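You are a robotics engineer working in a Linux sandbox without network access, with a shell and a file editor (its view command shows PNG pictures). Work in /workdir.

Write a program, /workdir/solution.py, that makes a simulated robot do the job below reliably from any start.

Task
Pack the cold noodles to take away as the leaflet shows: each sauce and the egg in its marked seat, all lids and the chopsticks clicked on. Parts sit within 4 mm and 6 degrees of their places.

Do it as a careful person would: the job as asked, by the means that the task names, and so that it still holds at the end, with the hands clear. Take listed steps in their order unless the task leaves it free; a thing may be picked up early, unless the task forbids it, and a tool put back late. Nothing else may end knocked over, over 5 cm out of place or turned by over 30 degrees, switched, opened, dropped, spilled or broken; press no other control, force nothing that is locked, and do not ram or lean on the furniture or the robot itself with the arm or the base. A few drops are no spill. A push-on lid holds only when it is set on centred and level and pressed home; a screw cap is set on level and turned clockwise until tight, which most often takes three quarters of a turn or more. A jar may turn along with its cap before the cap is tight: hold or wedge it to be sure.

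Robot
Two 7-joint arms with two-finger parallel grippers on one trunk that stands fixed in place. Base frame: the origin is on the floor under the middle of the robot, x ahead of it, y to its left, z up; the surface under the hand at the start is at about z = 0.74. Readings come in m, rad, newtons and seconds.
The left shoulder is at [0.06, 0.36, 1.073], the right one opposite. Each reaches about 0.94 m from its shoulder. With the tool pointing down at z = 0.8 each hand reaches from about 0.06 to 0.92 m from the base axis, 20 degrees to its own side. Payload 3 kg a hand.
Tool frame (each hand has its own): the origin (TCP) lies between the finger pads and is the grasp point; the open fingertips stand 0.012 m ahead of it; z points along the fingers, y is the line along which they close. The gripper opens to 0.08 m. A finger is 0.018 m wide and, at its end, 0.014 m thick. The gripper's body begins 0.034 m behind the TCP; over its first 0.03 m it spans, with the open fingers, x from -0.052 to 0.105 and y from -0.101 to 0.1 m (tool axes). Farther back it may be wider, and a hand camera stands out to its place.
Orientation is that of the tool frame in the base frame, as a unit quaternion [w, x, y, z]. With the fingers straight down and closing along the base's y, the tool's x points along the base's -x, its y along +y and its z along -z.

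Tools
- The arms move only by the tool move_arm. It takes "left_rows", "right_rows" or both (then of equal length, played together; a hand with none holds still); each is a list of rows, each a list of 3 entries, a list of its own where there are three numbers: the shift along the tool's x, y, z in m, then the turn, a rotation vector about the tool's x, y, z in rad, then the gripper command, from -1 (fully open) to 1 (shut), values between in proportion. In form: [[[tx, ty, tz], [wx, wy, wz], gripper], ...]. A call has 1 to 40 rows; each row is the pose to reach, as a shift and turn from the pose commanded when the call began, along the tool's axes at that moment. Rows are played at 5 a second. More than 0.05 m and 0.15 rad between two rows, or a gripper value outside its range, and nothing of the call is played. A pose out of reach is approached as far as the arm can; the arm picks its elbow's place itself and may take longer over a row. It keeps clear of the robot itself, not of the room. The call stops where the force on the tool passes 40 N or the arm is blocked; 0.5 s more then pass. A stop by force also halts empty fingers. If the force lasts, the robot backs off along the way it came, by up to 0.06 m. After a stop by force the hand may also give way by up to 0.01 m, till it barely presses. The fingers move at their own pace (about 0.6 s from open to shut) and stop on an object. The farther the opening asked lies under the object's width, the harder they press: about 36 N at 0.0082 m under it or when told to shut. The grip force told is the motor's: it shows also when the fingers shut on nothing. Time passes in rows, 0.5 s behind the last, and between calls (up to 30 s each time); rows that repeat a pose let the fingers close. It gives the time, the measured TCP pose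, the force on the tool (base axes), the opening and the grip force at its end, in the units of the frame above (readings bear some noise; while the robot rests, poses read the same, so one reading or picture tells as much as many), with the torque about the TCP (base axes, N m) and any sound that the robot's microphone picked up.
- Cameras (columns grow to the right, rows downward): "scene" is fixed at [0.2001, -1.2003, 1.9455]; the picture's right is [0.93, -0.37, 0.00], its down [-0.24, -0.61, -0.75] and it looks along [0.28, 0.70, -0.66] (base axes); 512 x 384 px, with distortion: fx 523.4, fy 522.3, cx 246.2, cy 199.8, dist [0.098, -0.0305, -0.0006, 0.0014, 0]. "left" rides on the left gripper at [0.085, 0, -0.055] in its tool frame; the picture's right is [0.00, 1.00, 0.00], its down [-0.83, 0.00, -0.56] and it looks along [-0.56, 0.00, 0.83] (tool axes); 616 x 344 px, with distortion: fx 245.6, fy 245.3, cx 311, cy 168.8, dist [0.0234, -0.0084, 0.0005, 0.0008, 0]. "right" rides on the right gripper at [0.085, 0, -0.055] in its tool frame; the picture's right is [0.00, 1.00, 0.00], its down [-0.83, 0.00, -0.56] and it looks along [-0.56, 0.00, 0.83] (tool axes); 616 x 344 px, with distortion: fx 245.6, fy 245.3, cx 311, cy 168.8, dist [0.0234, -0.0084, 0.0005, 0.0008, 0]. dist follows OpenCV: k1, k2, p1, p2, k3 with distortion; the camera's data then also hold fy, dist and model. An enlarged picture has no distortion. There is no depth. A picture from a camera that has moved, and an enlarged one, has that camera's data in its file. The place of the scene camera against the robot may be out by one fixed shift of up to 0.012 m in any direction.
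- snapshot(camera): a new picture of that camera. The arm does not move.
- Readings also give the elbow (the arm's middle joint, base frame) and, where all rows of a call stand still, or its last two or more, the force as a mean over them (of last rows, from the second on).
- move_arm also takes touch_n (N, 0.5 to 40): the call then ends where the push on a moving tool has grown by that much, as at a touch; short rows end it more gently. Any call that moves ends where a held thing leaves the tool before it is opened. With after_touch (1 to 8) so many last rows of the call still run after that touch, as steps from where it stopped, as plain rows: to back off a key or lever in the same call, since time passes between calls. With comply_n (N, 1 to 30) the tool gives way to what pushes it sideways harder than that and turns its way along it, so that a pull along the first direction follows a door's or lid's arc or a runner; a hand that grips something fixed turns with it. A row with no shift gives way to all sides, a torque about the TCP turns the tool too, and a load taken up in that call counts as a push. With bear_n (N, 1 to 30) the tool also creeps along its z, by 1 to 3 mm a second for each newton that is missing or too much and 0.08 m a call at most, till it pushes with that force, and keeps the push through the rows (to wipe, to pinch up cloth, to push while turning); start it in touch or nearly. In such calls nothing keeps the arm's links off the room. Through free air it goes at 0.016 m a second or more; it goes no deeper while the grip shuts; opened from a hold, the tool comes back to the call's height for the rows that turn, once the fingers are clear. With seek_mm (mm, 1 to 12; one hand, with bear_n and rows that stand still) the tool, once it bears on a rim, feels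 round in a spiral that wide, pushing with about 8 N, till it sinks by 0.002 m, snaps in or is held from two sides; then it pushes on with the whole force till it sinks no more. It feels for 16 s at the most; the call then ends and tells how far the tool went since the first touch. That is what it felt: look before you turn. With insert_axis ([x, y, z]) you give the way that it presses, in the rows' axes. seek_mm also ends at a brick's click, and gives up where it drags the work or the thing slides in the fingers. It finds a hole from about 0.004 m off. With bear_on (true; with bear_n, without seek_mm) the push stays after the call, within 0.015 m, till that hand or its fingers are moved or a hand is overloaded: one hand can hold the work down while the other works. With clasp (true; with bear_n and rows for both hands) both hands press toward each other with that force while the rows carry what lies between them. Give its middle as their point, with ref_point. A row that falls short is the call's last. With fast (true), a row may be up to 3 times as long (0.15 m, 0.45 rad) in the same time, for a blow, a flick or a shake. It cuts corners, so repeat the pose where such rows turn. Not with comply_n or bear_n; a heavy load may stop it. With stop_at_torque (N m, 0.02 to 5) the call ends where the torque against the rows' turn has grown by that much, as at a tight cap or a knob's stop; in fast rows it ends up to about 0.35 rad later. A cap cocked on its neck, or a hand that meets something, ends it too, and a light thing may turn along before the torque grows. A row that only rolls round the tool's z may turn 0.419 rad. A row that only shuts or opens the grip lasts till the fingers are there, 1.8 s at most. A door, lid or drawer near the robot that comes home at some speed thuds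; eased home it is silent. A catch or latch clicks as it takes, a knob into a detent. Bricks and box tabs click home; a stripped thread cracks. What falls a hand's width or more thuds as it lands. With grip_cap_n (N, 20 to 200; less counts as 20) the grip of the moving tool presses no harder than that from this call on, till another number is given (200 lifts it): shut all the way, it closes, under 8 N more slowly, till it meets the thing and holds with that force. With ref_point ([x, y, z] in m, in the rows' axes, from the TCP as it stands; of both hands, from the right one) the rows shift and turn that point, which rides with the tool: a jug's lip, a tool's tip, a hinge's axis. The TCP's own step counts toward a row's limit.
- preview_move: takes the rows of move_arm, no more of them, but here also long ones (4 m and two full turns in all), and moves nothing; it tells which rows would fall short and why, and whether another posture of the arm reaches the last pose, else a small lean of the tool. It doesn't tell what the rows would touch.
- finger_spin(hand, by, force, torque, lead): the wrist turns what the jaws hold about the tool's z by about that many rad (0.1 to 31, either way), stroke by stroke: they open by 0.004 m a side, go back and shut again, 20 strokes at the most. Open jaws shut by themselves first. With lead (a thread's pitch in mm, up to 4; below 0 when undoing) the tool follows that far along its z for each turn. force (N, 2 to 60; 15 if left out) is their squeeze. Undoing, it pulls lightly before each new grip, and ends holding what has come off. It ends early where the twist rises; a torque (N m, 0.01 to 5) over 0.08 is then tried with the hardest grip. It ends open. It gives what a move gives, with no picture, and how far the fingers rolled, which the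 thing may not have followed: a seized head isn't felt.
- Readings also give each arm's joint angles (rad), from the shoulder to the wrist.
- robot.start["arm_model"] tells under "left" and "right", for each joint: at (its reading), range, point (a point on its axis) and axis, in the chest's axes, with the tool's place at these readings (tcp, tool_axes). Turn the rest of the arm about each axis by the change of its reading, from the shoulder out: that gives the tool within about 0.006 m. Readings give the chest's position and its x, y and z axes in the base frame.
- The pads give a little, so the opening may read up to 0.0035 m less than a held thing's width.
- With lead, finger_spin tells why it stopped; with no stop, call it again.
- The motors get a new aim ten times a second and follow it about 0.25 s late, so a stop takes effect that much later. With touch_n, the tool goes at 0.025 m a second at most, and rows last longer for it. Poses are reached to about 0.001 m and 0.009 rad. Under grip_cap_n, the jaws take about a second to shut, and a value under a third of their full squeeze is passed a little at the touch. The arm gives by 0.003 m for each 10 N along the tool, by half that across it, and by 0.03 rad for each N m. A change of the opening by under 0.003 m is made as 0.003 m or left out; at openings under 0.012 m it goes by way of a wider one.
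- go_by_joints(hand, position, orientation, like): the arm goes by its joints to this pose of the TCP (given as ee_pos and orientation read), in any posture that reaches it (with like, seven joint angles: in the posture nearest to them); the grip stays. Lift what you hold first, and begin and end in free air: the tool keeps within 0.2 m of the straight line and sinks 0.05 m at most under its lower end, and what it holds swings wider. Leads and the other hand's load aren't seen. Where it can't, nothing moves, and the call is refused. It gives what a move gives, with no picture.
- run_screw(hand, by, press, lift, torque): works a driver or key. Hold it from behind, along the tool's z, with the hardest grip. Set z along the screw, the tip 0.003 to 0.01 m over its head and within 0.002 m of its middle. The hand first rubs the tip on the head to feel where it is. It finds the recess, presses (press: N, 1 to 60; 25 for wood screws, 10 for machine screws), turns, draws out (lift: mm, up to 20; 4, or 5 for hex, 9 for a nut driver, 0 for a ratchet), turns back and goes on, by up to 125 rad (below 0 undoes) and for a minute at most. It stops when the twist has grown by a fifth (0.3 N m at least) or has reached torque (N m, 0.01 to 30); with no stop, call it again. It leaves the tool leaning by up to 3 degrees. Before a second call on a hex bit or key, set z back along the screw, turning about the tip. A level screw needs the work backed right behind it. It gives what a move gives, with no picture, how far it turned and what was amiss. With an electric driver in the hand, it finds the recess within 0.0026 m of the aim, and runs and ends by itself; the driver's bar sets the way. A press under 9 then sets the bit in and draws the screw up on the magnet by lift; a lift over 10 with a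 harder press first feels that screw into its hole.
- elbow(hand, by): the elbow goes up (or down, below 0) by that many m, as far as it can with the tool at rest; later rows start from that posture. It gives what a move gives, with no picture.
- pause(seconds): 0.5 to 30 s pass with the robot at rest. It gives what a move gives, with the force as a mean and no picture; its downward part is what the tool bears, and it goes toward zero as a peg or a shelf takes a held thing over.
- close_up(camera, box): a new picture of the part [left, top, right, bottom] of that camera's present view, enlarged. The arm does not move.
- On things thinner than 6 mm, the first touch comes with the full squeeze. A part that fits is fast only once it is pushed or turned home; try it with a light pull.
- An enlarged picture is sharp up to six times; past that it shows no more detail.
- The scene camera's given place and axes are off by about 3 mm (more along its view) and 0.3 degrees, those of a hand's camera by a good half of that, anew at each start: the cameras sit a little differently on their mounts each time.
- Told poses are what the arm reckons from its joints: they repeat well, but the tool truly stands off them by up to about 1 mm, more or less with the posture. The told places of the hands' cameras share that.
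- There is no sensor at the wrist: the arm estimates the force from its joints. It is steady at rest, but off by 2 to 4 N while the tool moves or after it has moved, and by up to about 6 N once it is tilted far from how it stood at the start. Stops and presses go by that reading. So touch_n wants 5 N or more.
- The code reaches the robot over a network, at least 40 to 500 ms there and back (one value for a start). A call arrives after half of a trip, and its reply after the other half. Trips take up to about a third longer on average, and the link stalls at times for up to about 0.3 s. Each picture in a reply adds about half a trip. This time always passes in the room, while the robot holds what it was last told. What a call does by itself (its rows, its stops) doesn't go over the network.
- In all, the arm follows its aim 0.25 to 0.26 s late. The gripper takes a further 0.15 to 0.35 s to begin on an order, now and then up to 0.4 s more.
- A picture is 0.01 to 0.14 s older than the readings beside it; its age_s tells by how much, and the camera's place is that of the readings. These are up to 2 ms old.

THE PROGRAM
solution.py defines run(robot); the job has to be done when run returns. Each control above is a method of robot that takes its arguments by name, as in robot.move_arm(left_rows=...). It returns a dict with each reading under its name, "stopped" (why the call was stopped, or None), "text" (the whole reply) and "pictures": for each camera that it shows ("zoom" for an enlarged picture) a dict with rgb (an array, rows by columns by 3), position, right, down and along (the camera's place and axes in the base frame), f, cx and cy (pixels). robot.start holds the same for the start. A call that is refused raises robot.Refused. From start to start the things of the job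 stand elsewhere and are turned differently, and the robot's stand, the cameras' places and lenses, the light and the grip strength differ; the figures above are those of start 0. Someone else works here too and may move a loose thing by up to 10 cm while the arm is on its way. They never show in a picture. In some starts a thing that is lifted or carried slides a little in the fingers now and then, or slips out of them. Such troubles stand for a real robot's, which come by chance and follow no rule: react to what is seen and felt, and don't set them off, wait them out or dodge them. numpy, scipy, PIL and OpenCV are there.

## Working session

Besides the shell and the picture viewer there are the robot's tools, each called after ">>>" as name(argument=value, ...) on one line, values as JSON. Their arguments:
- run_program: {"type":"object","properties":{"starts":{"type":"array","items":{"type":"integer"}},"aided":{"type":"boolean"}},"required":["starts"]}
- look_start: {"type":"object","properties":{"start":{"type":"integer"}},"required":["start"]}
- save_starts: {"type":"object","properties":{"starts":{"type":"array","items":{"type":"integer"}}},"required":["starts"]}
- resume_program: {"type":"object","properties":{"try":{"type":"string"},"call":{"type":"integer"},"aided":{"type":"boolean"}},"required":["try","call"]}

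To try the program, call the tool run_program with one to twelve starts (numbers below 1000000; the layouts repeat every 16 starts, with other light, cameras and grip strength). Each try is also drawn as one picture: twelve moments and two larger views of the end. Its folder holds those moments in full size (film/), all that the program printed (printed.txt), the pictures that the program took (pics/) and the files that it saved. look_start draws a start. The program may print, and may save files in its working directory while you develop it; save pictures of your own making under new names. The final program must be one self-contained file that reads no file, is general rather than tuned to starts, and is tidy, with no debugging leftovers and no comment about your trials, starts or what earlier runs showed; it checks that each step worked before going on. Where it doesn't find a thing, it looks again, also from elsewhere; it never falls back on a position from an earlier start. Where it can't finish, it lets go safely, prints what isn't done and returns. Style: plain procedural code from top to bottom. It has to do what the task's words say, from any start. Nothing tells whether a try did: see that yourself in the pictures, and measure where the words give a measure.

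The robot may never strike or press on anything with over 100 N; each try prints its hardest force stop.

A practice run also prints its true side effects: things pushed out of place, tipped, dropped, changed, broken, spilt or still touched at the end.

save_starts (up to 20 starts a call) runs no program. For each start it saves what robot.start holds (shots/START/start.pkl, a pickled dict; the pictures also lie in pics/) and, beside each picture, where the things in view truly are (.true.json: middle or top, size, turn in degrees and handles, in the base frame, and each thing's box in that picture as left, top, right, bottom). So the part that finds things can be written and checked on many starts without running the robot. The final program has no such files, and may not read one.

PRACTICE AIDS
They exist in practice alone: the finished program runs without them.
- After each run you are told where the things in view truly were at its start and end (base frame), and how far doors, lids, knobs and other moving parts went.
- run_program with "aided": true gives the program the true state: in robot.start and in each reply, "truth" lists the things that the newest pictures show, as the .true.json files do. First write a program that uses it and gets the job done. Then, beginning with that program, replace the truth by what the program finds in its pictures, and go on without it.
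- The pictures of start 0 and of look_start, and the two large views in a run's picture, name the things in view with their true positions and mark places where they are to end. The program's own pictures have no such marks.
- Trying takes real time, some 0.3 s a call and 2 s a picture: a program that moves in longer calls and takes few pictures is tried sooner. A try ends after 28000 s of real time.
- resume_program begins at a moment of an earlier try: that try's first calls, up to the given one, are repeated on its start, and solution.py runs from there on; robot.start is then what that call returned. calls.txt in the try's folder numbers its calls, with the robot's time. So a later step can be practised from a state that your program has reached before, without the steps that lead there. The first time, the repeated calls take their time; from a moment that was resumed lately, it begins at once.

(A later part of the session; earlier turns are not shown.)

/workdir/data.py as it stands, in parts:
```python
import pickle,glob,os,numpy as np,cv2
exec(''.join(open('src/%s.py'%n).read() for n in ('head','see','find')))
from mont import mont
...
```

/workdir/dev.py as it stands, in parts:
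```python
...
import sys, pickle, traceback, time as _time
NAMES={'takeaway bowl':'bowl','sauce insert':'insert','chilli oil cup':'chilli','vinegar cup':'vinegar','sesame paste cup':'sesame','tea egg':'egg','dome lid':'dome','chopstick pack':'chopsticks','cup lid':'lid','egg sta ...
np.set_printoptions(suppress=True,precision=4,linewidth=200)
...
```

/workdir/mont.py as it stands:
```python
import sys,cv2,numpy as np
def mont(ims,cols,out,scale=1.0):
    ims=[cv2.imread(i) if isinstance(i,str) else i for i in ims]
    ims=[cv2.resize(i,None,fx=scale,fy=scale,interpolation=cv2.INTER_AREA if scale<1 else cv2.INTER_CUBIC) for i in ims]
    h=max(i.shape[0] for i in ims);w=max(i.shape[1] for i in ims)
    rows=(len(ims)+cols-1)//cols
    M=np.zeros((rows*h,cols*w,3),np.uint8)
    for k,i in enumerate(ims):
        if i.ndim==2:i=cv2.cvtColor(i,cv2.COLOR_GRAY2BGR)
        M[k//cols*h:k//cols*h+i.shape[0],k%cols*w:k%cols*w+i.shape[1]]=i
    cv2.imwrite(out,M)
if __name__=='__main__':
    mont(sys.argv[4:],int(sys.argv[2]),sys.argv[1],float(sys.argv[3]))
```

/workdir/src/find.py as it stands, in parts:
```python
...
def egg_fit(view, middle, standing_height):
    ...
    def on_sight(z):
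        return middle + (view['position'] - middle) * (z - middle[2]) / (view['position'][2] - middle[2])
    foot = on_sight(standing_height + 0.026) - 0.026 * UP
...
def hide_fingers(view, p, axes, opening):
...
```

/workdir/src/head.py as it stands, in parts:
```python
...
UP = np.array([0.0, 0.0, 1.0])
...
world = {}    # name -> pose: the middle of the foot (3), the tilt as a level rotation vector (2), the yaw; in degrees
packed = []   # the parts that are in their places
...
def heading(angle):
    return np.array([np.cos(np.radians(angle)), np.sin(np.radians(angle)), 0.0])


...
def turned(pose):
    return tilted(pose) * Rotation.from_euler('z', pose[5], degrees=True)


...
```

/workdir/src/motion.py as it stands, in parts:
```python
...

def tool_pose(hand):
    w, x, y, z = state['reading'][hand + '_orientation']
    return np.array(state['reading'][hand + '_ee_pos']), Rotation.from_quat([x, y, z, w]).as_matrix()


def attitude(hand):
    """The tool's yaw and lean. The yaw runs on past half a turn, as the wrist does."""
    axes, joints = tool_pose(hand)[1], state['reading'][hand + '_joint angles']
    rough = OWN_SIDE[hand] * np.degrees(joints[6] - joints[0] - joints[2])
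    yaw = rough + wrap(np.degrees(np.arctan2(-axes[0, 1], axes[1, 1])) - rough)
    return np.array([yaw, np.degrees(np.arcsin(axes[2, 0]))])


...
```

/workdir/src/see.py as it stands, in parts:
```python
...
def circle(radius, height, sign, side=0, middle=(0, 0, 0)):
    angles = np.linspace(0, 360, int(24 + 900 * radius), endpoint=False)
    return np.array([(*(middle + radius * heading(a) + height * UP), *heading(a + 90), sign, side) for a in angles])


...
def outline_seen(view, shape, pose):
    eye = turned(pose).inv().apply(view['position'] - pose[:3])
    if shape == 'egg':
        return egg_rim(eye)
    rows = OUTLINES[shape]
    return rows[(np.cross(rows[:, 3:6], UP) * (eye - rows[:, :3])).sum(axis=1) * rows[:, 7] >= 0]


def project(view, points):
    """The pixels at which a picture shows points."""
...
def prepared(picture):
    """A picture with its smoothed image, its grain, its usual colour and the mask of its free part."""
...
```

```bash
cd /workdir; cut -c1-200 runs/024_start22/log.txt | head -70
```

```text
   fingers 0.0800 0.0799 0.1
   fingers 0.0800 0.0799 0.1
 look 1 survey right call 7 t 9.3
  survey bowl [0.732 0.04  0.74  0.    0.    0.   ] err [-0.5  0.3  0. ] dyaw 0.0 tilt 0/0
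  survey insert [  0.644   0.275   0.74    0.      0.    279.163] err [-0.3 -0.2  0. ] dyaw 0.2 tilt 0/0
  survey dome [ 0.829  0.27   0.74   0.     0.    90.668] err [ 0.2 -0.9  0. ] dyaw -4.3 tilt 0/0
  survey chopsticks [ 0.603  0.066  0.75   0.     0.    89.97 ] err [-0.   0.7 -1.9] dyaw -0.0 tilt 0/0
  survey egg [ 0.86  -0.128  0.744  0.     0.     0.   ] err [-3.5 -3.  -0. ] dyaw 0.0 tilt 0/0
  survey chilli [ 0.718 -0.168  0.74   0.     0.     0.   ] err [-1.3 -0.6  0. ] dyaw 0.0 tilt 0/0
  survey vinegar [ 0.815 -0.283  0.74   0.     0.     0.   ] err [-1.2 -1.   0. ] dyaw 0.0 tilt 0/0
  survey sesame [ 0.73  -0.085  0.74   0.     0.     0.   ] err [-0.2 -0.6  0. ] dyaw 0.0 tilt 0/0
  survey chilli lid [ 0.577 -0.083  0.74   0.     0.     0.   ] err [-1.  -0.3  0.5] dyaw 0.0 tilt 0/0
  survey vinegar lid [ 0.586 -0.178  0.74   0.     0.     0.   ] err [-1.2 -0.5  0.5] dyaw 0.0 tilt 0/0
  survey sesame lid [ 0.645 -0.308  0.74   0.     0.     0.   ] err [-1.6 -0.9  0.5] dyaw 0.0 tilt 0/0
=== PACK insert call 7
 grasp insert {'cost': 0.06, 'hand': 'left', 'take': [-125.84, 20.0], 'put': [-125.84, 20.0], 'offset': 0.0, 'wide': 0.06}
 look 2 pick_up left call 11 t 23.9
  locate insert None [([0.625, 0.35, 0.748], 0)]
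  pick_up insert False call 11
NOTE pick_up(insert)@11
NOTE survey(insert)@11
 look 3 survey left call 14 t 31.7
  survey bowl [0.732 0.04  0.74  0.    0.    0.   ] err [-0.5  0.3  0. ] dyaw 0.0 tilt 0/0
  survey insert [  0.621   0.348   0.74    0.      0.    278.676] err [-3.6 -2.2  0. ] dyaw -0.3 tilt 0/0
  survey dome [ 0.824  0.269  0.74   0.     0.    90.503] err [-4.8 -2.4  0. ] dyaw -4.5 tilt 0/0
  survey chopsticks [ 0.6    0.064  0.75   0.     0.    90.277] err [-3.3 -0.8 -2.1] dyaw 0.3 tilt 0/0
  survey egg [ 0.86  -0.126  0.744  0.     0.     0.   ] err [-3.2 -1.4  0. ] dyaw 0.0 tilt 0/0
  survey chilli [ 0.715 -0.167  0.74   0.     0.     0.   ] err [-4.2 -0.3  0. ] dyaw 0.0 tilt 0/0
  survey vinegar [ 0.811 -0.281  0.74   0.     0.     0.   ] err [-4.9  0.9  0. ] dyaw 0.0 tilt 0/0
  survey sesame [ 0.726 -0.085  0.74   0.     0.     0.   ] err [-3.6 -0.7  0. ] dyaw 0.0 tilt 0/0
  survey chilli lid [ 0.574 -0.084  0.74   0.     0.     0.   ] err [-3.8 -1.1  0.5] dyaw 0.0 tilt 0/0
  survey vinegar lid [ 0.643 -0.308  0.74   0.     0.     0.   ] err [-3.9 -0.7  0.5] dyaw 0.0 tilt 0/0
  survey sesame lid [ 0.583 -0.178  0.74   0.     0.     0.   ] err [-3.8 -1.1  0.5] dyaw 0.0 tilt 0/0
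 grasp insert {'cost': 0.12, 'hand': 'left', 'take': [-126.32, 20.0], 'put': [-126.32, 20.0], 'offset': 0.0, 'wide': 0.06}
 look 4 pick_up left call 17 t 42.4
  locate insert [  0.6246   0.3527   0.74     0.       0.     279.0219] err [-0.4  2.7  0. ] dyaw 0.0 tilt 0/0
   move True call 18 off [0.  0.1 0.2] [ 0. -0.] F [-0.9, -0.5, 0.5]
 look 5 pick_up left call 19 t 44.4
  locate insert [  0.6246   0.3525   0.74     0.       0.     279.0386] err [-0.4  2.5  0. ] dyaw 0.0 tilt 0/0
   move True call 20 off [ 0.1 -0.7 -0.4] [-0.3  0. ] F [-0.7, -0.9, 0.5]
   fingers 0.0380 0.0442 35.8
  pick_up insert True call 21
  set_down insert False call 23
NOTE set_down(insert)@23
NOTE survey(insert)@23
 look 6 survey left call 26 t 63.0
 look 7 survey left call 28 t 68.4
 look 8 survey left call 30 t 74.7
 look 9 survey right call 33 t 86.2
 look 10 survey right call 35 t 92.2
 look 11 survey right call 37 t 97.9
Stopped, not found: insert. Not done: insert, chilli, vinegar, sesame, chilli lid, vinegar lid, sesame lid, egg, dome, chopsticks
!!ins484.8 dz201 t20 !!chi685.4 dz-56 !!vin851.6 dz-56 !!ses558.1 dz-56 !!lid132.4 dz-82 !!lid170.8 dz-82 !!lid152.0 dz-82 !!egg672.3 dz-52 !!dom250.5 dz-57 y50 !!cho305.8 dz-102 y-5
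```

```bash
cd /workdir; sed -n '/PACK egg/,$p' runs/024_start21/log.txt | grep -v "survey\|fingers 0.0[456]" | cut -c1-190 | head -100
```

```text
=== PACK egg call 156
 grasp egg {'cost': 1.16, 'hand': 'right', 'take': [138, 5], 'put': [222, 5], 'offset': 0, 'wide': 0.06}
 look 30 pick_up right call 160 t 273.8
  locate egg [ 0.7949 -0.0933  0.7449  0.      0.      0.    ] err [ 0.9 -2.3  0.9] dyaw 0.0 tilt 0/0
   move True call 161 off [0.2 0.8 0.2] [0.  0.3] F [1.1, -0.8, -0.2]
 look 31 pick_up right call 162 t 275.5
  locate egg [ 0.7947 -0.0932  0.7451  0.      0.      0.    ] err [ 0.7 -2.2  1.1] dyaw 0.0 tilt 0/0
   move True call 163 off [-0.1 -0.3 -0.3] [ 0.  -0.2] F [1.6, -0.5, 0.0]
   fingers 0.0370 0.0396 11.3
  pick_up egg True call 164
 look 32 set_down right call 167 t 285.6
  in_fingers egg change [ 0.6 -0.8  0.1  0.   0.   0. ] err [2.1 1.1 1.8] dyaw 0.0 tilt 1/1 w 0.0396 11.4
  locate insert [  0.7422   0.0633   0.792    0.       0.     -92.7648] err [0.2 0.3 0. ] dyaw 0.2 tilt 0/0
   move True call 170 off [0.3 0.2 2.5] [-0.1  0.1] F [-0.9, -1.6, 3.7]
  set_down egg True call 172
 look 33 sits_in_place right call 173 t 294.4
  locate egg [0.7112 0.034  0.7968 0.     0.     0.    ] err [2.2 0.  0.8] dyaw 0.0 tilt 0/0
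  sits egg False [ 0.2 -1.   0.8  0.   0.   0. ]
NOTE sits(egg)@173
 grasp egg {'cost': 1.88, 'hand': 'left', 'take': [-138, 5], 'put': [-138, 5], 'offset': 0, 'wide': 0.05}
 look 34 pick_up left call 178 t 305.9
  locate egg [0.7092 0.0363 0.7966 0.     0.     0.    ] err [0.2 2.3 0.6] dyaw 0.0 tilt 0/0
   move True call 179 off [0.4 0.5 0.1] [-0.4 -0. ] F [0.1, -1.0, 0.4]
 look 35 pick_up left call 180 t 307.6
  locate egg [0.7098 0.037  0.7971 0.     0.     0.    ] err [0.8 3.  1.1] dyaw 0.0 tilt 0/0
   move True call 181 off [-0.8  0.3  0. ] [ 0.2 -0. ] F [0.2, -0.5, -0.8]
   fingers 0.0370 0.0396 11.2
  pick_up egg True call 182
 look 36 set_down left call 185 t 314.8
  in_fingers egg change [0. 0. 0. 0. 0. 0.] err [2.2 1.1 1.5] dyaw 0.0 tilt 0/2 w 0.0396 11.0
  locate insert [  0.7408   0.066    0.792    0.       0.     -92.7824] err [-1.2  3.   0. ] dyaw 0.2 tilt 0/0
   move True call 188 off [ 0.1 -0.2  2.4] [0. 0.] F [0.1, -1.9, 2.0]
  set_down egg True call 190
 look 37 sits_in_place left call 191 t 323.3
  locate egg [0.7088 0.0387 0.7967 0.     0.     0.    ] err [0.8 2.7 0.7] dyaw 0.0 tilt 0/0
  sits egg True [-0.9  1.   0.7  0.   0.   0. ]
=== PACK dome call 191
 grasp dome {'cost': 0.88, 'hand': 'left', 'take': [-180.05, 15.0], 'put': [-182.78, 15.0], 'offset': 0.02, 'wide': 0.05}
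 look 38 pick_up left call 195 t 329.1
  locate dome [ 0.8315  0.2718  0.74    0.      0.     88.5106] err [0.5 2.8 0. ] dyaw -0.5 tilt 0/0
   move True call 196 off [-0.3 -0.1  0.4] [-0.2 -0.1] F [-0.1, -1.1, -1.2]
 look 39 pick_up left call 197 t 330.8
  locate dome [ 0.8316  0.2717  0.74    0.      0.     88.8692] err [0.6 2.7 0. ] dyaw -0.1 tilt 0/0
   move True call 198 off [ 0.3 -0.2  0.1] [0.1 0.2] F [-0.3, -0.7, -1.5]
   fingers 0.0230 0.0313 26.3
  pick_up dome True call 199
 look 40 set_down left call 202 t 340.1
  in_fingers dome change [-0.4  1.6  0.1  0.8  0.8 -0.4] err [0.4 2.1 0.5] dyaw -0.5 tilt 1/0 w 0.0313 25.6
  locate bowl [0.7421 0.0664 0.74   0.     0.     0.    ] err [0.1 3.4 0. ] dyaw 0.0 tilt 0/0
   move True call 205 off [-0.1 -0.2  1.6] [-0.1 -0.3] F [0.2, -0.2, 2.6]
  set_down dome True call 207
 press dome ['left', np.float64(-182.78238216106143), 5]
 look 41 sits_in_place left call 209 t 350.5
  locate bowl [0.7455 0.067  0.74   0.     0.     0.    ] err [3.5 3.  0. ] dyaw 0.0 tilt 0/0
  locate dome [ 0.7414  0.0675  0.7969  0.      0.     90.9267] err [ 0.4  3.5 -0.1] dyaw 3.9 tilt 0/0
  sits dome False [-4.2  0.5 -0.1  0.   0.   3.7]
NOTE sits(dome)@209
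  press_home dome False call 209
NOTE press_home(dome)@209
 grasp dome {'cost': 0.67, 'hand': 'left', 'take': [0.93, 5.0], 'put': [-2.78, 5.0], 'offset': 0.02, 'wide': 0.05}
 look 42 pick_up left call 214 t 361.7
  locate dome [ 0.7417  0.0648  0.7963  0.      0.     87.3376] err [ 0.7  0.8 -0.7] dyaw 0.3 tilt 0/0
   move True call 215 off [-0.1 -0.4 -0.1] [-0.3  0.2] F [-0.6, -0.9, 0.7]
 look 43 pick_up left call 216 t 363.4
  locate dome [ 0.742   0.0644  0.796   0.      0.     91.0369] err [ 1.   0.4 -1. ] dyaw 4.0 tilt 0/0
   move True call 217 off [ 0.2  0.4 -0.2] [-0.1 -0.1] F [-0.4, -0.5, 2.1]
   fingers 0.0230 0.0315 24.6
  pick_up dome True call 218
 look 44 set_down left call 221 t 370.3
  in_fingers dome change [-1.4  0.2  0.5  0.4  0.2 -0.2] err [-0.1 -0.4 -0.3] dyaw 3.5 tilt 1/0 w 0.0315 25.3
  locate bowl [0.741  0.0643 0.74   0.     0.     0.    ] err [0.  0.3 0. ] dyaw 0.0 tilt 0/0
   move True call 224 off [ 0.4 -0.1  0.6] [0.3 0. ] F [-1.7, -0.7, 1.5]
  set_down dome True call 226
 press dome ['left', np.float64(-182.78238216106143), 5]
 look 45 sits_in_place left call 229 t 387.0
  locate bowl None [([0.741, 0.064, 0.771], 0)]
  locate dome [ 0.7416  0.0669  0.797   0.      0.     83.3079] err [0.6 2.9 0. ] dyaw -0.7 tilt 0/0
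  sits dome True [ 0.5  2.6  0.   0.   0.  -3.9]
   move True call 231 off [-0.2  0.3 -0.7] [-0.1  0.1] F [-1.0, 0.6, -0.9]
   push [0.7475 0.0667 0.8684] [-2.4, 1.5, 4.1] False
   push [0.7481 0.0667 0.8683] [-4.7, 2.5, 10.3] False
   push [0.7485 0.0664 0.8678] [-3.6, 3.0, 16.0] False
   >> call 235 396.0 heard: snap
   push [0.748  0.0669 0.8673] [-9.5, 4.8, 21.8] True
 look 46 sits_in_place left call 238 t 399.5
  locate bowl None [([0.742, 0.064, 0.771], 0)]
  locate dome [ 0.7417  0.0673  0.7961  0.      0.     83.6045] err [-0.3  3.3  0.1] dyaw 0.6 tilt 0/0
  sits dome False [ 0.6  3.  -0.9  0.   0.  -3.6]
NOTE sits(dome)@238
  press_home dome True call 238
=== PACK chopsticks call 238
 grasp chopsticks {'cost': 2.73, 'hand': 'right', 'take': [-89.74, 35.0], 'put': [-96.4, 35.0], 'offset': 0.08, 'wide': 0.04}
 look 47 pick_up right call 245 t 419.1
  locate chopsticks [ 0.6011  0.0554  0.7503 -0.2405 -0.0635 90.2011] err [ 0.1  0.4 -1.7] dyaw 0.2 tilt 0/0
   move True call 246 off [-0.6 -0.  -0.1] [ 0.2 -0. ] F [0.6, 0.1, 0.9]
 look 48 pick_up right call 247 t 420.7
  locate chopsticks [ 0.6016  0.0557  0.7512 -0.3484 -0.0756 90.1285] err [ 0.6  0.7 -0.8] dyaw 0.1 tilt 0/0
   move True call 248 off [-0.2 -0.3 -0.1] [-0.3 -0. ] F [0.6, 0.6, -0.1]
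   fingers 0.0120 0.0187 29.7
  pick_up chopsticks True call 249
```

```bash
cd /workdir; cat > dat2.py <<'E'
import pickle,glob,os,sys,numpy as np,cv2
exec(''.join(open('src/%s.py'%n).read() for n in ('head','see','find','motion','plan','job')))
from mont import mont
np.set_printoptions(suppress=True,linewidth=200,precision=4)
NAMES={'takeaway bowl':'bowl','sauce insert':'insert','chilli oil cup':'chilli','vinegar cup':'vinegar','sesame paste cup':'sesame','tea egg':'egg','dome lid':'dome','chopstick pack':'chopsticks','cup lid':'lid','egg stand':'stand','chopstick rest':'rest'}
def tfoot(t): return np.array(t['centre'])-UP*t['size'][2]/2
def load(f):
    d=pickle.load(open(f,'rb')); d['file']=f; d['run']=f.split('/')[1]
    v=prepared(d['pic']); v['position']=d['position']
    hide_fingers(v,*d['tool'],d['width']); d['view']=v
    world.clear(); world.update({k:p.copy() for k,p in d['world'].items()}); packed[:]=d['packed']
    globals()['tool_pose']=lambda h:d['tool']; globals()['attitude']=lambda h:d['att']
    return d
def files(pat): return sorted(glob.glob('runs/'+pat+'.pk'))
def things(d,name): return [t for t in d['truth'] if NAMES.get(t['name'])==name.split()[-1]]
def tpose(t): return np.array([*tfoot(t),0,0,t['yaw']])
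def nearest(d,name,p=None):
    c=things(d,name); p=world[name] if p is None else p
    return min(c,key=lambda t:np.linalg.norm(tfoot(t)-p[:3])) if c else None
def draw(d,items,centre=None,rad=0.05,size=300,mask=False,text=''):
    v=d['view']; im=v['rgb'][:,:,::-1].copy()
    if mask: im[v['free']<.5]//=2
    if centre is None: x0,y0,k,W,H=0,0,1.0,616,344
    else:
        c=project(v,np.array(centre)); r=v['f']*rad/((centre-v['position'])@v['along']); k=size/2/r; x0,y0=c-r; W=H=size
    im=cv2.warpAffine(im,np.array([[k,0,-x0*k],[0,k,-y0*k]]),(W,H),flags=cv2.INTER_CUBIC)
    im=np.clip(im*(110/max(40,im.mean())),0,255).astype(np.uint8)
    for kind,pose,col in items:
        T=turned(pose); o=outline_seen(v,kind,pose)
        for p in (project(v,pose[:3]+T.apply(o[:,:3]))-[x0,y0])*k: cv2.circle(im,(int(round(p[0]*4)),int(round(p[1]*4))),3,col,-1,cv2.LINE_AA,2)
    cv2.putText(im,d['run'][9:]+' '+os.path.basename(d['file'])[:9]+' '+text,(2,12),0,0.4,(0,255,255),1)
    return im
E
python - <<'E'
from dat2 import *
for r in ('20','21','22','23'):
  for h in ('left','right'):
    A=[]
    for f in files('024_start%s/*'%r):
        d=pickle.load(open(f,'rb')); p,R=d['tool']
        if d['hand']==h: A.append([*(R.T@(d['pic']['position']-p)*1000),*(R.T@(d['position']-d['pic']['position'])*1000),*(R.T@d['pic']['along'])])
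    A=np.array(A); print(r,h,A.mean(0).round(3),A.std(0).round(3))
E
for r in 20 21 23; do echo $r; awk '/^ look/{h=$4} /locate/{print h,$2,$0}' runs/024_start$r/log.txt | grep err | sed 's/locate.*err//' | awk '{printf "%s; ", $0}' | sed 's/dyaw[^;]*;//g; s/  */ /g' | cut -c1-1500; echo; done
```

```text
20
left insert [0.8 2.2 0. ] left insert [0.9 2.1 0. ] left bowl [0.9 2. 0. ] left bowl [1. 1.7 0. ] left insert [ 1.6 2.1 -0.4] left chilli [1.5 1.7 0. ] left chilli [1.8 1.8 0. ] left insert [ 1.7 1.9 -0.6] left chilli [1.5 2.5 0. ] right vinegar [-0.5 -1. 0. ] right vinegar [-0.3 -1. 0. ] right insert [-0.1 0.5 0.2] right vinegar [ 0.2 -0. -0.1] left sesame [1.4 1.6 0. ] left sesame [1.4 1.6 0. ] left insert [ 2.3 2. -0.7] left sesame [ 2.7 0.9 -0.1] left chilli [1.1 2.2 0.5] left chilli [1.2 2.2 0.5] left chilli [0.8 2.4 0.3] left chilli [ 1.8 1.2 -0.8] right vinegar [-0.8 -1.3 0.5] right vinegar [-0.8 -1.2 0.5] right vinegar [ 0.2 -0.3 -0.5] left vinegar [ 1.5 1.4 -0.7] right sesame [-0.8 -1. 0.5] right sesame [-0.6 -1. 0.5] right sesame [-0.2 -1. 0.5] right sesame [-0. -0.3 -0.4] right egg [ 0.4 -1. 0.5] right egg [ 0.1 -0.7 0.3] right insert [-0.6 0.3 -0.2] right egg [ 1. -0. 0.] left egg [2.7 2.7 0.2] left egg [ 2.6 2.7 -0.2] left insert [ 0.9 2.5 -0.7] left egg [ 2.5 2.5 -0.2] left dome [2.4 1.1 0. ] left dome [2.3 1. 0. ] left bowl [2.3 1.5 0. ] left bowl [2.3 1.7 0. ] left dome [ 1.5 1.8 -0.6] left bowl [-4.5 0.6 0. ] left dome [ 1.6 2. -0.7] right chopsticks [-0.5 0.1 -1. ] right chopsticks [-0.4 0.5 -0.3] right bowl [-0.7 0.6 0. ] left bowl [5.9 1.3 0. ] left chopsticks [ 0.7 -6.8 -0.6] right chopsticks [-0.6 -3.9 -0.6] right chopsticks [-0.8 -4.6 -0.7] right bowl [-0.5 0.6 0. ] left bowl [2.7 1.4 0. ] left chopsticks [3.2 7.4 9.1] left chopsticks [ 2. -5.3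 9. ] lef

21
left insert [-0.5 1.7 0. ] left insert [-0.4 1.9 0. ] left bowl [-1.4 2.8 0. ] left bowl [-1.1 2.8 0. ] left insert [-0.4 2.6 0.3] left chilli [0.7 2.5 0. ] left chilli [0.6 2.4 0. ] left insert [-0.2 2.4 0.5] left chilli [-0.6 2.3 0.2] right vinegar [ 0.7 -0.8 0. ] right vinegar [ 0.7 -0.6 0. ] right insert [ 0.3 0.7 -0.4] right vinegar [ 1. -0.5 -0.6] left sesame [-1. 2.2 0. ] left sesame [-0.8 2.1 0. ] left insert [0.4 3.1 0.1] left sesame [0.1 2.7 0.5] left chilli [-1.1 1.5 0.5] left chilli [-1.2 1.4 0.5] left chilli [-1.1 2.3 0.4] left chilli [-1.1 2.1 -0.3] left vinegar [-1.4 1.7 0.5] left vinegar [-1.2 1.6 0.5] left vinegar [-0.9 1.5 0.1] left vinegar [-0.9 2.2 -0.6] right sesame [ 0.2 -0.7 0.5] right sesame [-0.1 -0.5 0.5] right sesame [ 1.1 -0.5 1.2] right sesame [ 1.1 -1.2 -0.3] right egg [ 0.9 -2.3 0.9] right egg [ 0.7 -2.2 1.1] right insert [0.2 0.3 0. ] right egg [2.2 0. 0.8] left egg [0.2 2.3 0.6] left egg [0.8 3. 1.1] left insert [-1.2 3. 0. ] left egg [0.8 2.7 0.7] left dome [0.5 2.8 0. ] left dome [0.6 2.7 0. ] left bowl [0.1 3.4 0. ] left bowl [3.5 3. 0. ] left dome [ 0.4 3.5 -0.1] left dome [ 0.7 0.8 -0.7] left dome [ 1. 0.4 -1. ] left bowl [0. 0.3 0. ] left dome [0.6 2.9 0. ] left dome [-0.3 3.3 0.1] right chopsticks [ 0.1 0.4 -1.7] right chopsticks [ 0.6 0.7 -0.8] right bowl [0.4 1.1 0. ] left bowl [4.4 2.5 0. ] left chopsticks [-0.9 -6.1 0.3] right chopsticks [1.1 1.9 0.2] right chopsticks [1.5 7.1 0.2] 

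23
left insert [-1.4 1.9 0. ] left insert [-1.5 2. 0. ] left bowl [-1.6 1.3 0. ] left bowl [-0.6 2.7 0. ] left insert [-1. 2.2 -0.4] right chilli [1.2 1. 0. ] right chilli [1.2 1. 0. ] right insert [ 0.7 1.4 -0.2] right chilli [1.3 1.6 0. ] right vinegar [ 0.8 -0. 0. ] right vinegar [0.9 0. 0. ] right insert [ 0.2 1.9 -0.2] right vinegar [ 0.1 1.5 -0.4] left sesame [-0. 1.9 0. ] left sesame [-0.2 1.8 0. ] left insert [-0.4 2.4 -0.5] left sesame [-0.2 2.7 -0.2] left chilli [-0.7 1.2 0.5] left chilli [-0.7 1.1 0.5] left chilli [-1.2 2. 0. ] left chilli [-1.1 2.4 -1. ] left vinegar [-1. 1.6 0.5] left vinegar [-1. 1.7 0.5] left vinegar [ 0.1 2.6 -0.5] left vinegar [ 0.3 2.4 -1.2] right sesame [1.1 0.3 0.5] right sesame [1. 0.2 0.5] right sesame [1.9 1.5 1.3] right sesame [ 1.5 1. -0.8] right egg [ 1.8 1.2 -0.1] right egg [1.9 0.7 0. ] right insert [ 0.8 1.6 -0.6] right egg [1.7 2.3 0.5] right egg [ 1.6 -0.5 0.4] right egg [ 1.6 -0.2 0.4] right insert [ 1.2 0.6 -0.5] right egg [ 1.6 0.1 -0.2] left dome [-0.6 2.8 0. ] left dome [-0.8 2.7 0. ] left bowl [0.6 3. 0. ] left bowl [-8.7 3.4 0. ] left dome [-0.6 2.7 -0.4] right dome [ 1.6 1.2 -0.6] right dome [ 1.2 1.1 -0.6] right bowl [1.3 2. 0. ] right bowl [1.4 1.5 0. ] right dome [ 1. 0.6 -0.8] right bowl [0.5 0.9 0. ] right dome [ 0. 1.2 -1. ] left chopsticks [ 0.3 2.5 -1.1] left chopsticks [ 0.3 2.8 -1. ] left bowl [-0.2 1.3 0. ] left bowl [-5.8 1. 0. ] left chopsticks [ 0.4 5.1 -0.2] left chopsticks [ 0.1 3.7 -0.8] left chopsticks [ 0
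Traceback (most recent call last):
  File "<stdin>", line 6, in <module>
KeyError: 'tool'
```

```bash
cd /workdir; python - <<'E'
from dat2 import *
for r in ('20','21','22','23'):
  for h in ('left','right'):
    A=[]
    for f in files('024_start%s/0*'%r):
        d=pickle.load(open(f,'rb')); p,R=d['tool']
        if d['hand']==h: A.append([*(R.T@(d['pic']['position']-p)*1000),*(R.T@(d['position']-d['pic']['position'])*1000),*(R.T@d['pic']['along'])])
    A=np.array(A); print(r,h,A.mean(0).round(3),A.std(0).round(3))
print({k:v for k,v in d['pic'].items() if k!='rgb'})
E
head -12 runs/024_start21/calls.txt; ls runs/024_start21/pics | head -5; grep -n "mounts" *.py | head
```

```text
20 left [ 85.596  -0.002 -54.415   2.13    1.372   1.109  -0.562  -0.      0.827] [0.776 0.511 0.277 0.    0.    0.    0.001 0.001 0.   ]
20 right [ 85.218   0.038 -55.765   0.576   1.026  -1.79   -0.562  -0.      0.827] [0.441 0.496 0.196 0.    0.    0.    0.001 0.001 0.001]
21 left [ 85.184  -0.482 -54.548  -1.173  -1.767   1.437  -0.563  -0.      0.827] [0.652 0.92  0.302 0.    0.    0.    0.001 0.001 0.001]
21 right [ 85.189   0.319 -55.592   2.833  -1.709  -1.789  -0.562  -0.001   0.827] [0.507 0.48  0.31  0.    0.    0.    0.001 0.001 0.001]
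22 left [ 85.285   0.263 -54.447  -0.815  -2.016  -0.342  -0.562   0.      0.827] [0.468 0.738 0.176 0.    0.    0.    0.    0.001 0.   ]
22 right [ 85.189  -0.648 -55.594  -0.366   1.126  -0.109  -0.562   0.001   0.827] [0.137 0.3   0.197 0.    0.    0.    0.001 0.001 0.001]
23 left [ 84.603  -0.1   -54.813  -0.373  -1.091   1.074  -0.562  -0.001   0.827] [0.595 0.792 0.351 0.    0.    0.    0.002 0.002 0.002]
23 right [ 85.437  -0.006 -55.483   0.115  -0.689   2.268  -0.562  -0.001   0.827] [0.539 0.359 0.186 0.    0.    0.    0.002 0.002 0.001]
{'position': array([ 0.5226, -0.0399,  1.1305]), 'right': array([0.0001, 1.    , 0.0108]), 'down': array([ 0.7931, -0.0067,  0.609 ]), 'along': array([ 0.6092,  0.0085, -0.793 ]), 'f': 245.6, 'cx': 311.0, 'cy': 168.8, 'fy': 245.3, 'dist': array([ 0.0234, -0.0084,  0.0005,  0.0008,  0.    ]), 'model': 'radial', 'age_s': 0.042}
1 1.4 s move_arm
2 1.6 s snapshot
3 3.2 s move_arm
4 3.4 s snapshot
5 6.3 s move_arm
6 8.6 s move_arm
7 8.7 s snapshot
8 15.1 s move_arm
9 20.8 s move_arm
10 21.9 s move_arm
11 23.5 s move_arm
12 23.7 s snapshot
000_left.json
000_left.png
000_right.json
000_right.png
000_scene.json
data.py:7:MOUNTS=pickle.load(open('v/mounts.pkl','rb'))
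e7.py:24:pickle.dump(M,open('v/mounts.pkl','wb'))
```

```bash
cd /workdir; sed -i "s/def files(pat): return sorted(glob.glob('runs\/'+pat+'.pk'))/def files(pat): return sorted(f for f in glob.glob('runs\/'+pat+'.pk') if 'state_' not in f)/" dat2.py; python - <<'E'
from dat2 import *
ims=[]
for f in files('024_start2[013]/*'):
    d=load(f)
    if d['name']=='chopsticks' and d['tag']!='survey' and len(ims)<9 and (d['tag']!='pick_up' or len(ims)%3==0):
        t=things(d,'chopsticks')[0]
        ims.append(draw(d,[('chopsticks',tpose(t),(0,255,0))],mask=False,text=d['hand']+str(d['att'].round())))
mont(ims,3,'v/a.png',0.85)
E
```

```text
(no output)
```

View /workdir/v/a.png

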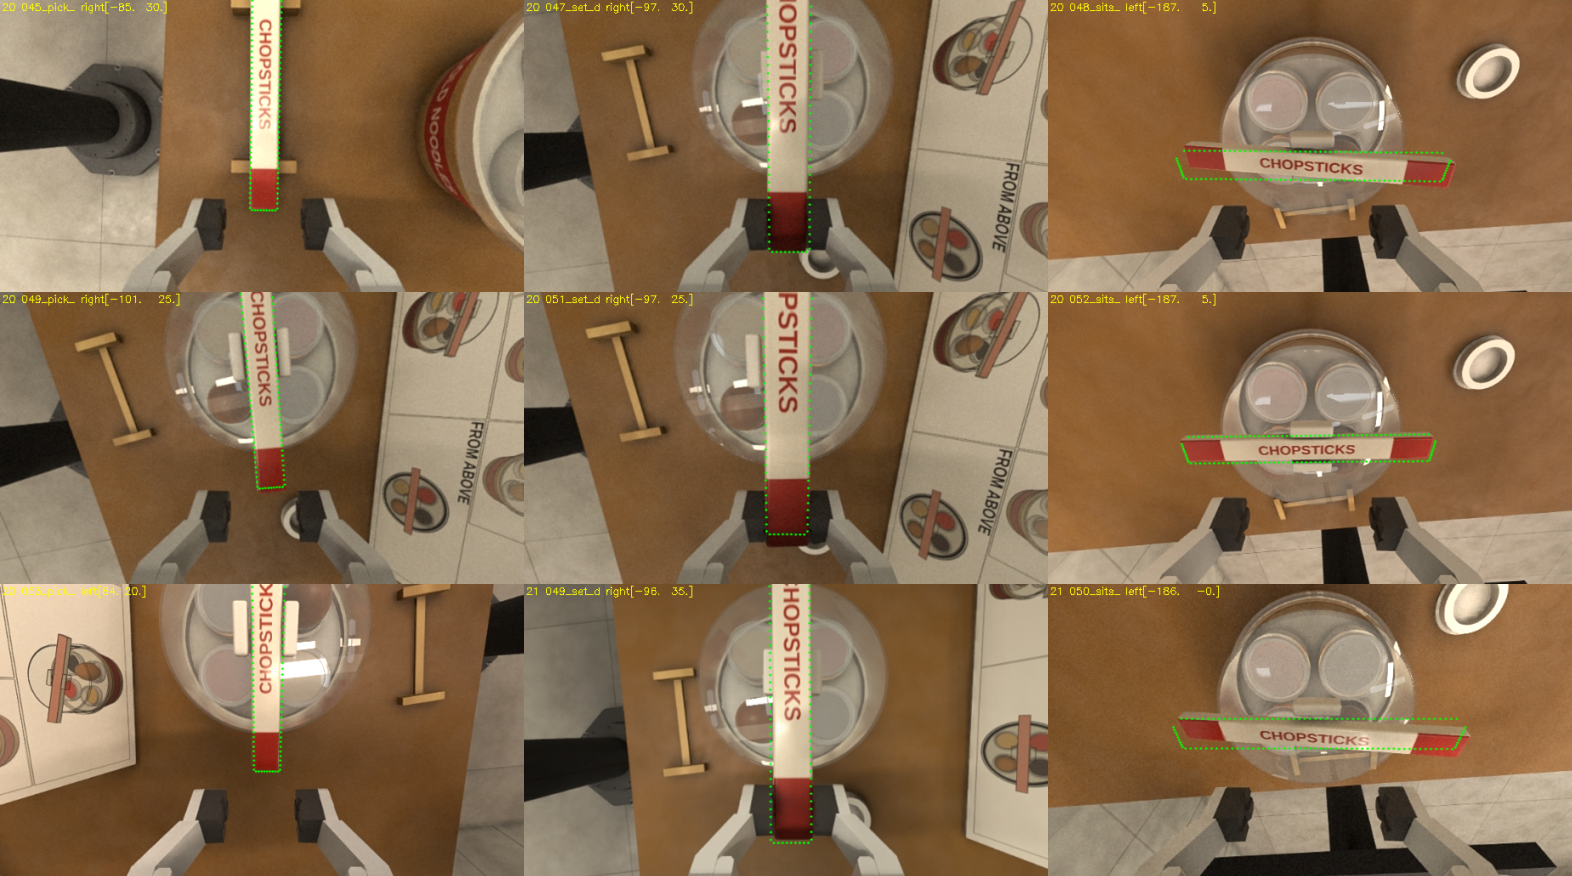

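```bash
cd /workdir; python - <<'E'
import pickle,glob,numpy as np
from data import *
for r in sorted(set(f.split('/')[1] for f in files('pressed_pack'))):
    out=[]
    for tag in ('held_pack','put_pack','prepress_pack','pressed_pack'):
        f=sorted(glob.glob('runs/%s/*_%s.pkl'%(r,tag)))[-1]; d=pickle.load(open(f,'rb'))
        c=things(d,'chopsticks'); m=things(d,'dome')
        if not c or not m: out.append('-'); continue
        if tag=='held_pack': yaw=d['arm']['yaw']; off=(d['tool'][0]-c[0]['centre'])@heading(yaw)
        e=np.array(c[0]['centre'])-m[0]['centre']
        out.append('%s al %.1f ac %.1f z %.0f t%d'%(tag[:5],e@heading(yaw)*1e3,e@heading(yaw+90)*1e3,e[2]*1e3,c[0]['tilt']))
    print(r,'off %.3f'%off,out[1:])
E
grep -A32 "PACK chop" runs/024_start23/log.txt | cut -c1-180;  grep -n -B3 -A3 "snap" runs/024_start20/log.txt | tail -12 | cut -c1-180
```

```text
=== PACK chopsticks call 241
 grasp chopsticks {'cost': 2.77, 'hand': 'left', 'take': [99.31, 25.0], 'put': [82.49, 25.0], 'offset': 0.08, 'wide': 0.04}
 look 47 pick_up left call 248 t 465.4
  locate chopsticks [ 0.5973  0.0585  0.7509 -0.0752 -0.0178 99.387 ] err [ 0.3  2.5 -1.1] dyaw 0.4 tilt 0/0
   move True call 249 off [ 0.1 -0.9 -0.4] [0.1 0.1] F [-0.5, -0.2, 0.6]
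 look 48 pick_up left call 250 t 467.3
  locate chopsticks [ 0.5973  0.0588  0.751   0.0051 -0.0255 99.3871] err [ 0.3  2.8 -1. ] dyaw 0.4 tilt 0/0
   move True call 251 off [-0.1  0.3 -0.5] [0.1 0.1] F [0.0, 0.0, -0.4]
   fingers 0.0120 0.0187 29.7
  pick_up chopsticks True call 252
 look 49 set_down left call 255 t 477.7
  in_fingers chopsticks change [-0.5  0.7 -3.1  0.4 -0.1  0.1] err [ 0.6  2.8 -3.3] dyaw 0.3 tilt 0/0 w 0.0187 29.1
  locate bowl [0.7868 0.0453 0.74   0.     0.     0.    ] err [-0.2  1.3  0. ] dyaw 0.0 tilt 0/0
   move True call 258 off [0.6 0.1 0.1] [-0.1 -0.2] F [-1.5, 0.8, 0.3]
   fingers 0.0300 0.0297 0.1
  set_down chopsticks True call 260
 press chopsticks ['left', np.float64(-7.512810259199739), 0]
 look 50 sits_in_place left call 262 t 490.9
  locate bowl [0.7812 0.045  0.74   0.     0.     0.    ] err [-5.8  1.   0. ] dyaw 0.0 tilt 0/0
  locate chopsticks [ 0.7864  0.0471  0.8638 -0.0916 -0.1907 81.5509] err [ 0.4  5.1 -0.2] dyaw -2.4 tilt 0/6
  sits chopsticks False [ 5.2  2.1 -0.2 -0.1 -0.2 -0.9]
NOTE sits(chopsticks)@262
  press_home chopsticks False call 262
NOTE press_home(chopsticks)@262
 grasp chopsticks {'cost': 4.08, 'hand': 'left', 'take': [81.55, 30.0], 'put': [82.49, 30.0], 'offset': 0.08, 'wide': 0.03}
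 look 51 pick_up left call 266 t 499.0
  locate chopsticks [ 0.7861  0.0457  0.8632 -0.2365 -0.047  83.7243] err [ 0.1  3.7 -0.8] dyaw -0.3 tilt 0/6
   move True call 267 off [-0.3  0.8  0.8] [0.1 0. ] F [-0.2, 0.3, 1.5]
 look 52 pick_up left call 268 t 501.0
  locate chopsticks [ 0.7862  0.0459  0.8629  0.2462 -0.0857 83.7665] err [ 0.2  3.9 -1.1] dyaw -0.2 tilt 0/6
   move True call 269 off [ 0.4 -0.9  0.3] [0. 0.] F [-0.7, -0.8, 0.6]
   fingers 0.0120 0.0191 30.1
  pick_up chopsticks True call 270
186:   >> call 167 293.5 heard: snap
187-   push [0.7692 0.0679 0.8419] [-4.4, -1.8, 22.7] True
188-  press_home sesame lid True call 168
189-=== PACK egg call 168
--
238-  in_fingers dome change [-0.3  1.5 -1.   0.6  1.  -0.5] err [ 2.1  1.1 -1.2] dyaw -0.3 tilt 1/0 w 0.0311 32.2
239-  locate bowl [0.7923 0.0355 0.74   0.     0.     0.    ] err [2.3 1.5 0. ] dyaw 0.0 tilt 0/0
240-   move True call 217 off [0.2 0.1 1.6] [-0.1  0.5] F [0.8, -3.1, 3.8]
241:   >> call 218 369.2 heard: snap
242-   fingers 0.0450 0.0451 0.1
243-  set_down dome True call 219
244- press dome ['left', np.float64(-186.8127703760411), 10]Traceback (most recent call last):
  File "<stdin>", line 6, in <module>
IndexError: list index out of range
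```

```bash
cd /workdir; python - <<'E'
import pickle,glob,numpy as np
from data import *
for r in sorted(set(f.split('/')[1] for f in files('pressed_pack'))):
    out=[]
    for tag in ('held_pack','put_pack','prepress_pack','pressed_pack'):
        f=sorted(glob.glob('runs/%s/*_%s.pkl'%(r,tag)))
        if not f: continue
        d=pickle.load(open(f[-1],'rb'))
        c=things(d,'chopsticks'); m=things(d,'dome')
        if not c or not m: out.append('-'); continue
        if tag=='held_pack': yaw=d['arm']['yaw']; off=(d['tool'][0]-c[0]['centre'])@heading(yaw)
        e=np.array(c[0]['centre'])-m[0]['centre']
        out.append('%s al %.1f ac %.1f z %.0f t%d'%(tag[:5],e@heading(yaw)*1e3,e@heading(yaw+90)*1e3,e[2]*1e3,c[0]['tilt']))
    print(r,'off %.3f'%off,out[1:])
E
sed -n '/PACK chop/,$p' runs/024_start20/log.txt | grep -v survey| cut -c1-180 | head -50
```

```text
014_start3 off 0.081 ['put_p al 0.0 ac 0.0 z 37 t7', 'press al 0.0 ac 0.0 z 28 t0']
015_start1 off 0.080 ['put_p al -1.2 ac 0.7 z 37 t7', 'prepr al -1.2 ac 0.7 z 37 t7', 'press al 0.0 ac 0.0 z 28 t0']
015_start12 off 0.081 ['put_p al 0.0 ac 0.0 z 37 t7', 'prepr al 0.0 ac 0.0 z 37 t7', 'press al 1.0 ac 0.0 z 28 t0']
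015_start2 off 0.080 ['put_p al -1.0 ac -0.2 z 37 t7', 'prepr al -1.0 ac -0.2 z 37 t7', 'press al -1.0 ac -0.2 z 28 t0']
015_start4 off 0.081 ['put_p al 0.0 ac 0.0 z 37 t7', 'prepr al 0.0 ac 0.0 z 37 t7', 'press al 0.0 ac 0.0 z 28 t0']
015_start8 off 0.080 ['put_p al 0.0 ac 0.0 z 37 t7', 'prepr al 0.0 ac 0.0 z 37 t7', 'press al 0.0 ac 0.0 z 28 t0']
022_start19 off 0.032 ['put_p al 0.0 ac 0.0 z 37 t0', 'prepr al 0.0 ac 0.0 z 37 t0', 'press al 0.0 ac 0.0 z 28 t0']
022_start7 off 0.031 ['put_p al -2.0 ac -1.0 z 28 t0', 'prepr al -2.0 ac -1.0 z 28 t0', 'press al -3.0 ac -1.0 z 28 t0']
022_start9 off 0.031 ['put_p al -2.0 ac 0.2 z 37 t7', 'prepr al -2.0 ac 0.2 z 37 t7', 'press al 0.0 ac 0.0 z 28 t0']
=== PACK chopsticks call 229
 grasp chopsticks {'cost': 2.87, 'hand': 'right', 'take': [-85.58, 30.0], 'put': [-96.88, 30.0], 'offset': 0.08, 'wide': 0.04}
 look 45 pick_up right call 235 t 400.4
  locate chopsticks [ 0.6065  0.0561  0.751  -0.1531  0.0088 94.318 ] err [-0.5  0.1 -1. ] dyaw 0.3 tilt 0/0
   move True call 236 off [-0.4  0.1  0.1] [-0.2 -0.3] F [0.0, 0.2, 0.2]
 look 46 pick_up right call 237 t 401.7
  locate chopsticks [ 0.6066  0.0565  0.7517 -0.1475  0.0252 94.1923] err [-0.4  0.5 -0.3] dyaw 0.2 tilt 0/0
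   move True call 238 off [ 0.4 -0.8 -0.4] [0.2 0.3] F [-0.3, 0.1, 0.1]
   fingers 0.0120 0.0185 37.0
  pick_up chopsticks True call 239
 look 47 set_down right call 242 t 410.1
  in_fingers chopsticks change [-0.6 -1.2 -2.8 -0.9  0.1  0.2] err [-0.8 -0.8 -3.1] dyaw -0.1 tilt 1/0 w 0.0184 37.0
  locate bowl [0.7893 0.0346 0.74   0.     0.     0.    ] err [-0.7  0.6  0. ] dyaw 0.0 tilt 0/0
   move True call 245 off [ 0.2 -0.9 -0.1] [ 0.2 -0.3] F [-1.0, 0.2, 1.2]
   fingers 0.0300 0.0304 0.1
  set_down chopsticks True call 247
 press chopsticks ['left', np.float64(-186.87988385773457), 5]
 look 48 sits_in_place left call 251 t 425.8
  locate bowl [0.7959 0.0353 0.74   0.     0.     0.    ] err [5.9 1.3 0. ] dyaw 0.0 tilt 0/0
  locate chopsticks [ 0.7907  0.0282  0.8634 -0.4733  0.0439 78.8336] err [ 0.7 -6.8 -0.6] dyaw -4.2 tilt 0/8
  sits chopsticks False [-5.2 -7.1 -0.6 -0.5  0.  -4.3]
NOTE sits(chopsticks)@251
  press_home chopsticks False call 251
NOTE press_home(chopsticks)@251
 grasp chopsticks {'cost': 3.5, 'hand': 'right', 'take': [-101.17, 25.0], 'put': [-96.88, 25.0], 'offset': 0.08, 'wide': 0.03}
 look 49 pick_up right call 256 t 435.5
  locate chopsticks [ 0.7894  0.0311  0.8634  0.2118 -0.0865 83.5804] err [-0.6 -3.9 -0.6] dyaw 0.6 tilt 0/8
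   move True call 257 off [-0.3 -0.   0.5] [0.1 0.5] F [0.5, 0.3, 0.2]
 look 50 pick_up right call 258 t 436.9
  locate chopsticks [ 0.7892  0.0304  0.8633  0.0818  0.0175 83.8359] err [-0.8 -4.6 -0.7] dyaw 0.8 tilt 0/8
   move True call 259 off [ 0.5 -0.3  0. ] [-0.2  0. ] F [0.1, 0.4, -0.3]
   fingers 0.0120 0.019 36.7
  pick_up chopsticks True call 260
 look 51 set_down right call 263 t 442.9
  in_fingers chopsticks change [ 0.6  0.7 -3.4  0.5 -0.  -1. ] err [-0.8 -4.2 -4.9] dyaw -0.6 tilt 1/7 w 0.019 37.1
  locate bowl [0.7895 0.0346 0.74   0.     0.     0.    ] err [-0.5  0.6  0. ] dyaw 0.0 tilt 0/0
   move True call 266 off [ 0.4  0.1 -0.3] [-0.   0.2] F [-0.1, 0.7, 0.0]
   fingers 0.0300 0.0299 0.0
  set_down chopsticks True call 268
 press chopsticks ['left', np.float64(-186.87988385773457), 5]
 look 52 sits_in_place left call 272 t 458.8
  locate bowl [0.7927 0.0354 0.74   0.     0.     0.    ] err [2.7 1.4 0. ] dyaw 0.0 tilt 0/0
  locate chopsticks [ 0.7932  0.0454  0.8641 -0.0785 -0.043  84.1832] err [3.2 7.4 9.1] dyaw 0.2 tilt 0/0
  sits chopsticks False [ 0.5 10.   0.1 -0.1 -0.   1.1]
NOTE sits(chopsticks)@272
  press_home chopsticks False call 272
NOTE press_home(chopsticks)@272
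 grasp chopsticks {'cost': 3.81, 'hand': 'left', 'take': [84.18, 20.0], 'put': [83.12, 20.0], 'offset': 0.08, 'wide': 0.03}
 look 53 pick_up left call 277 t 472.0
  locate chopsticks [ 0.792   0.0327  0.864  -0.4099  0.1064 84.61  ] err [ 2.  -5.3  9. ] dyaw 0.6 tilt 0/0
```

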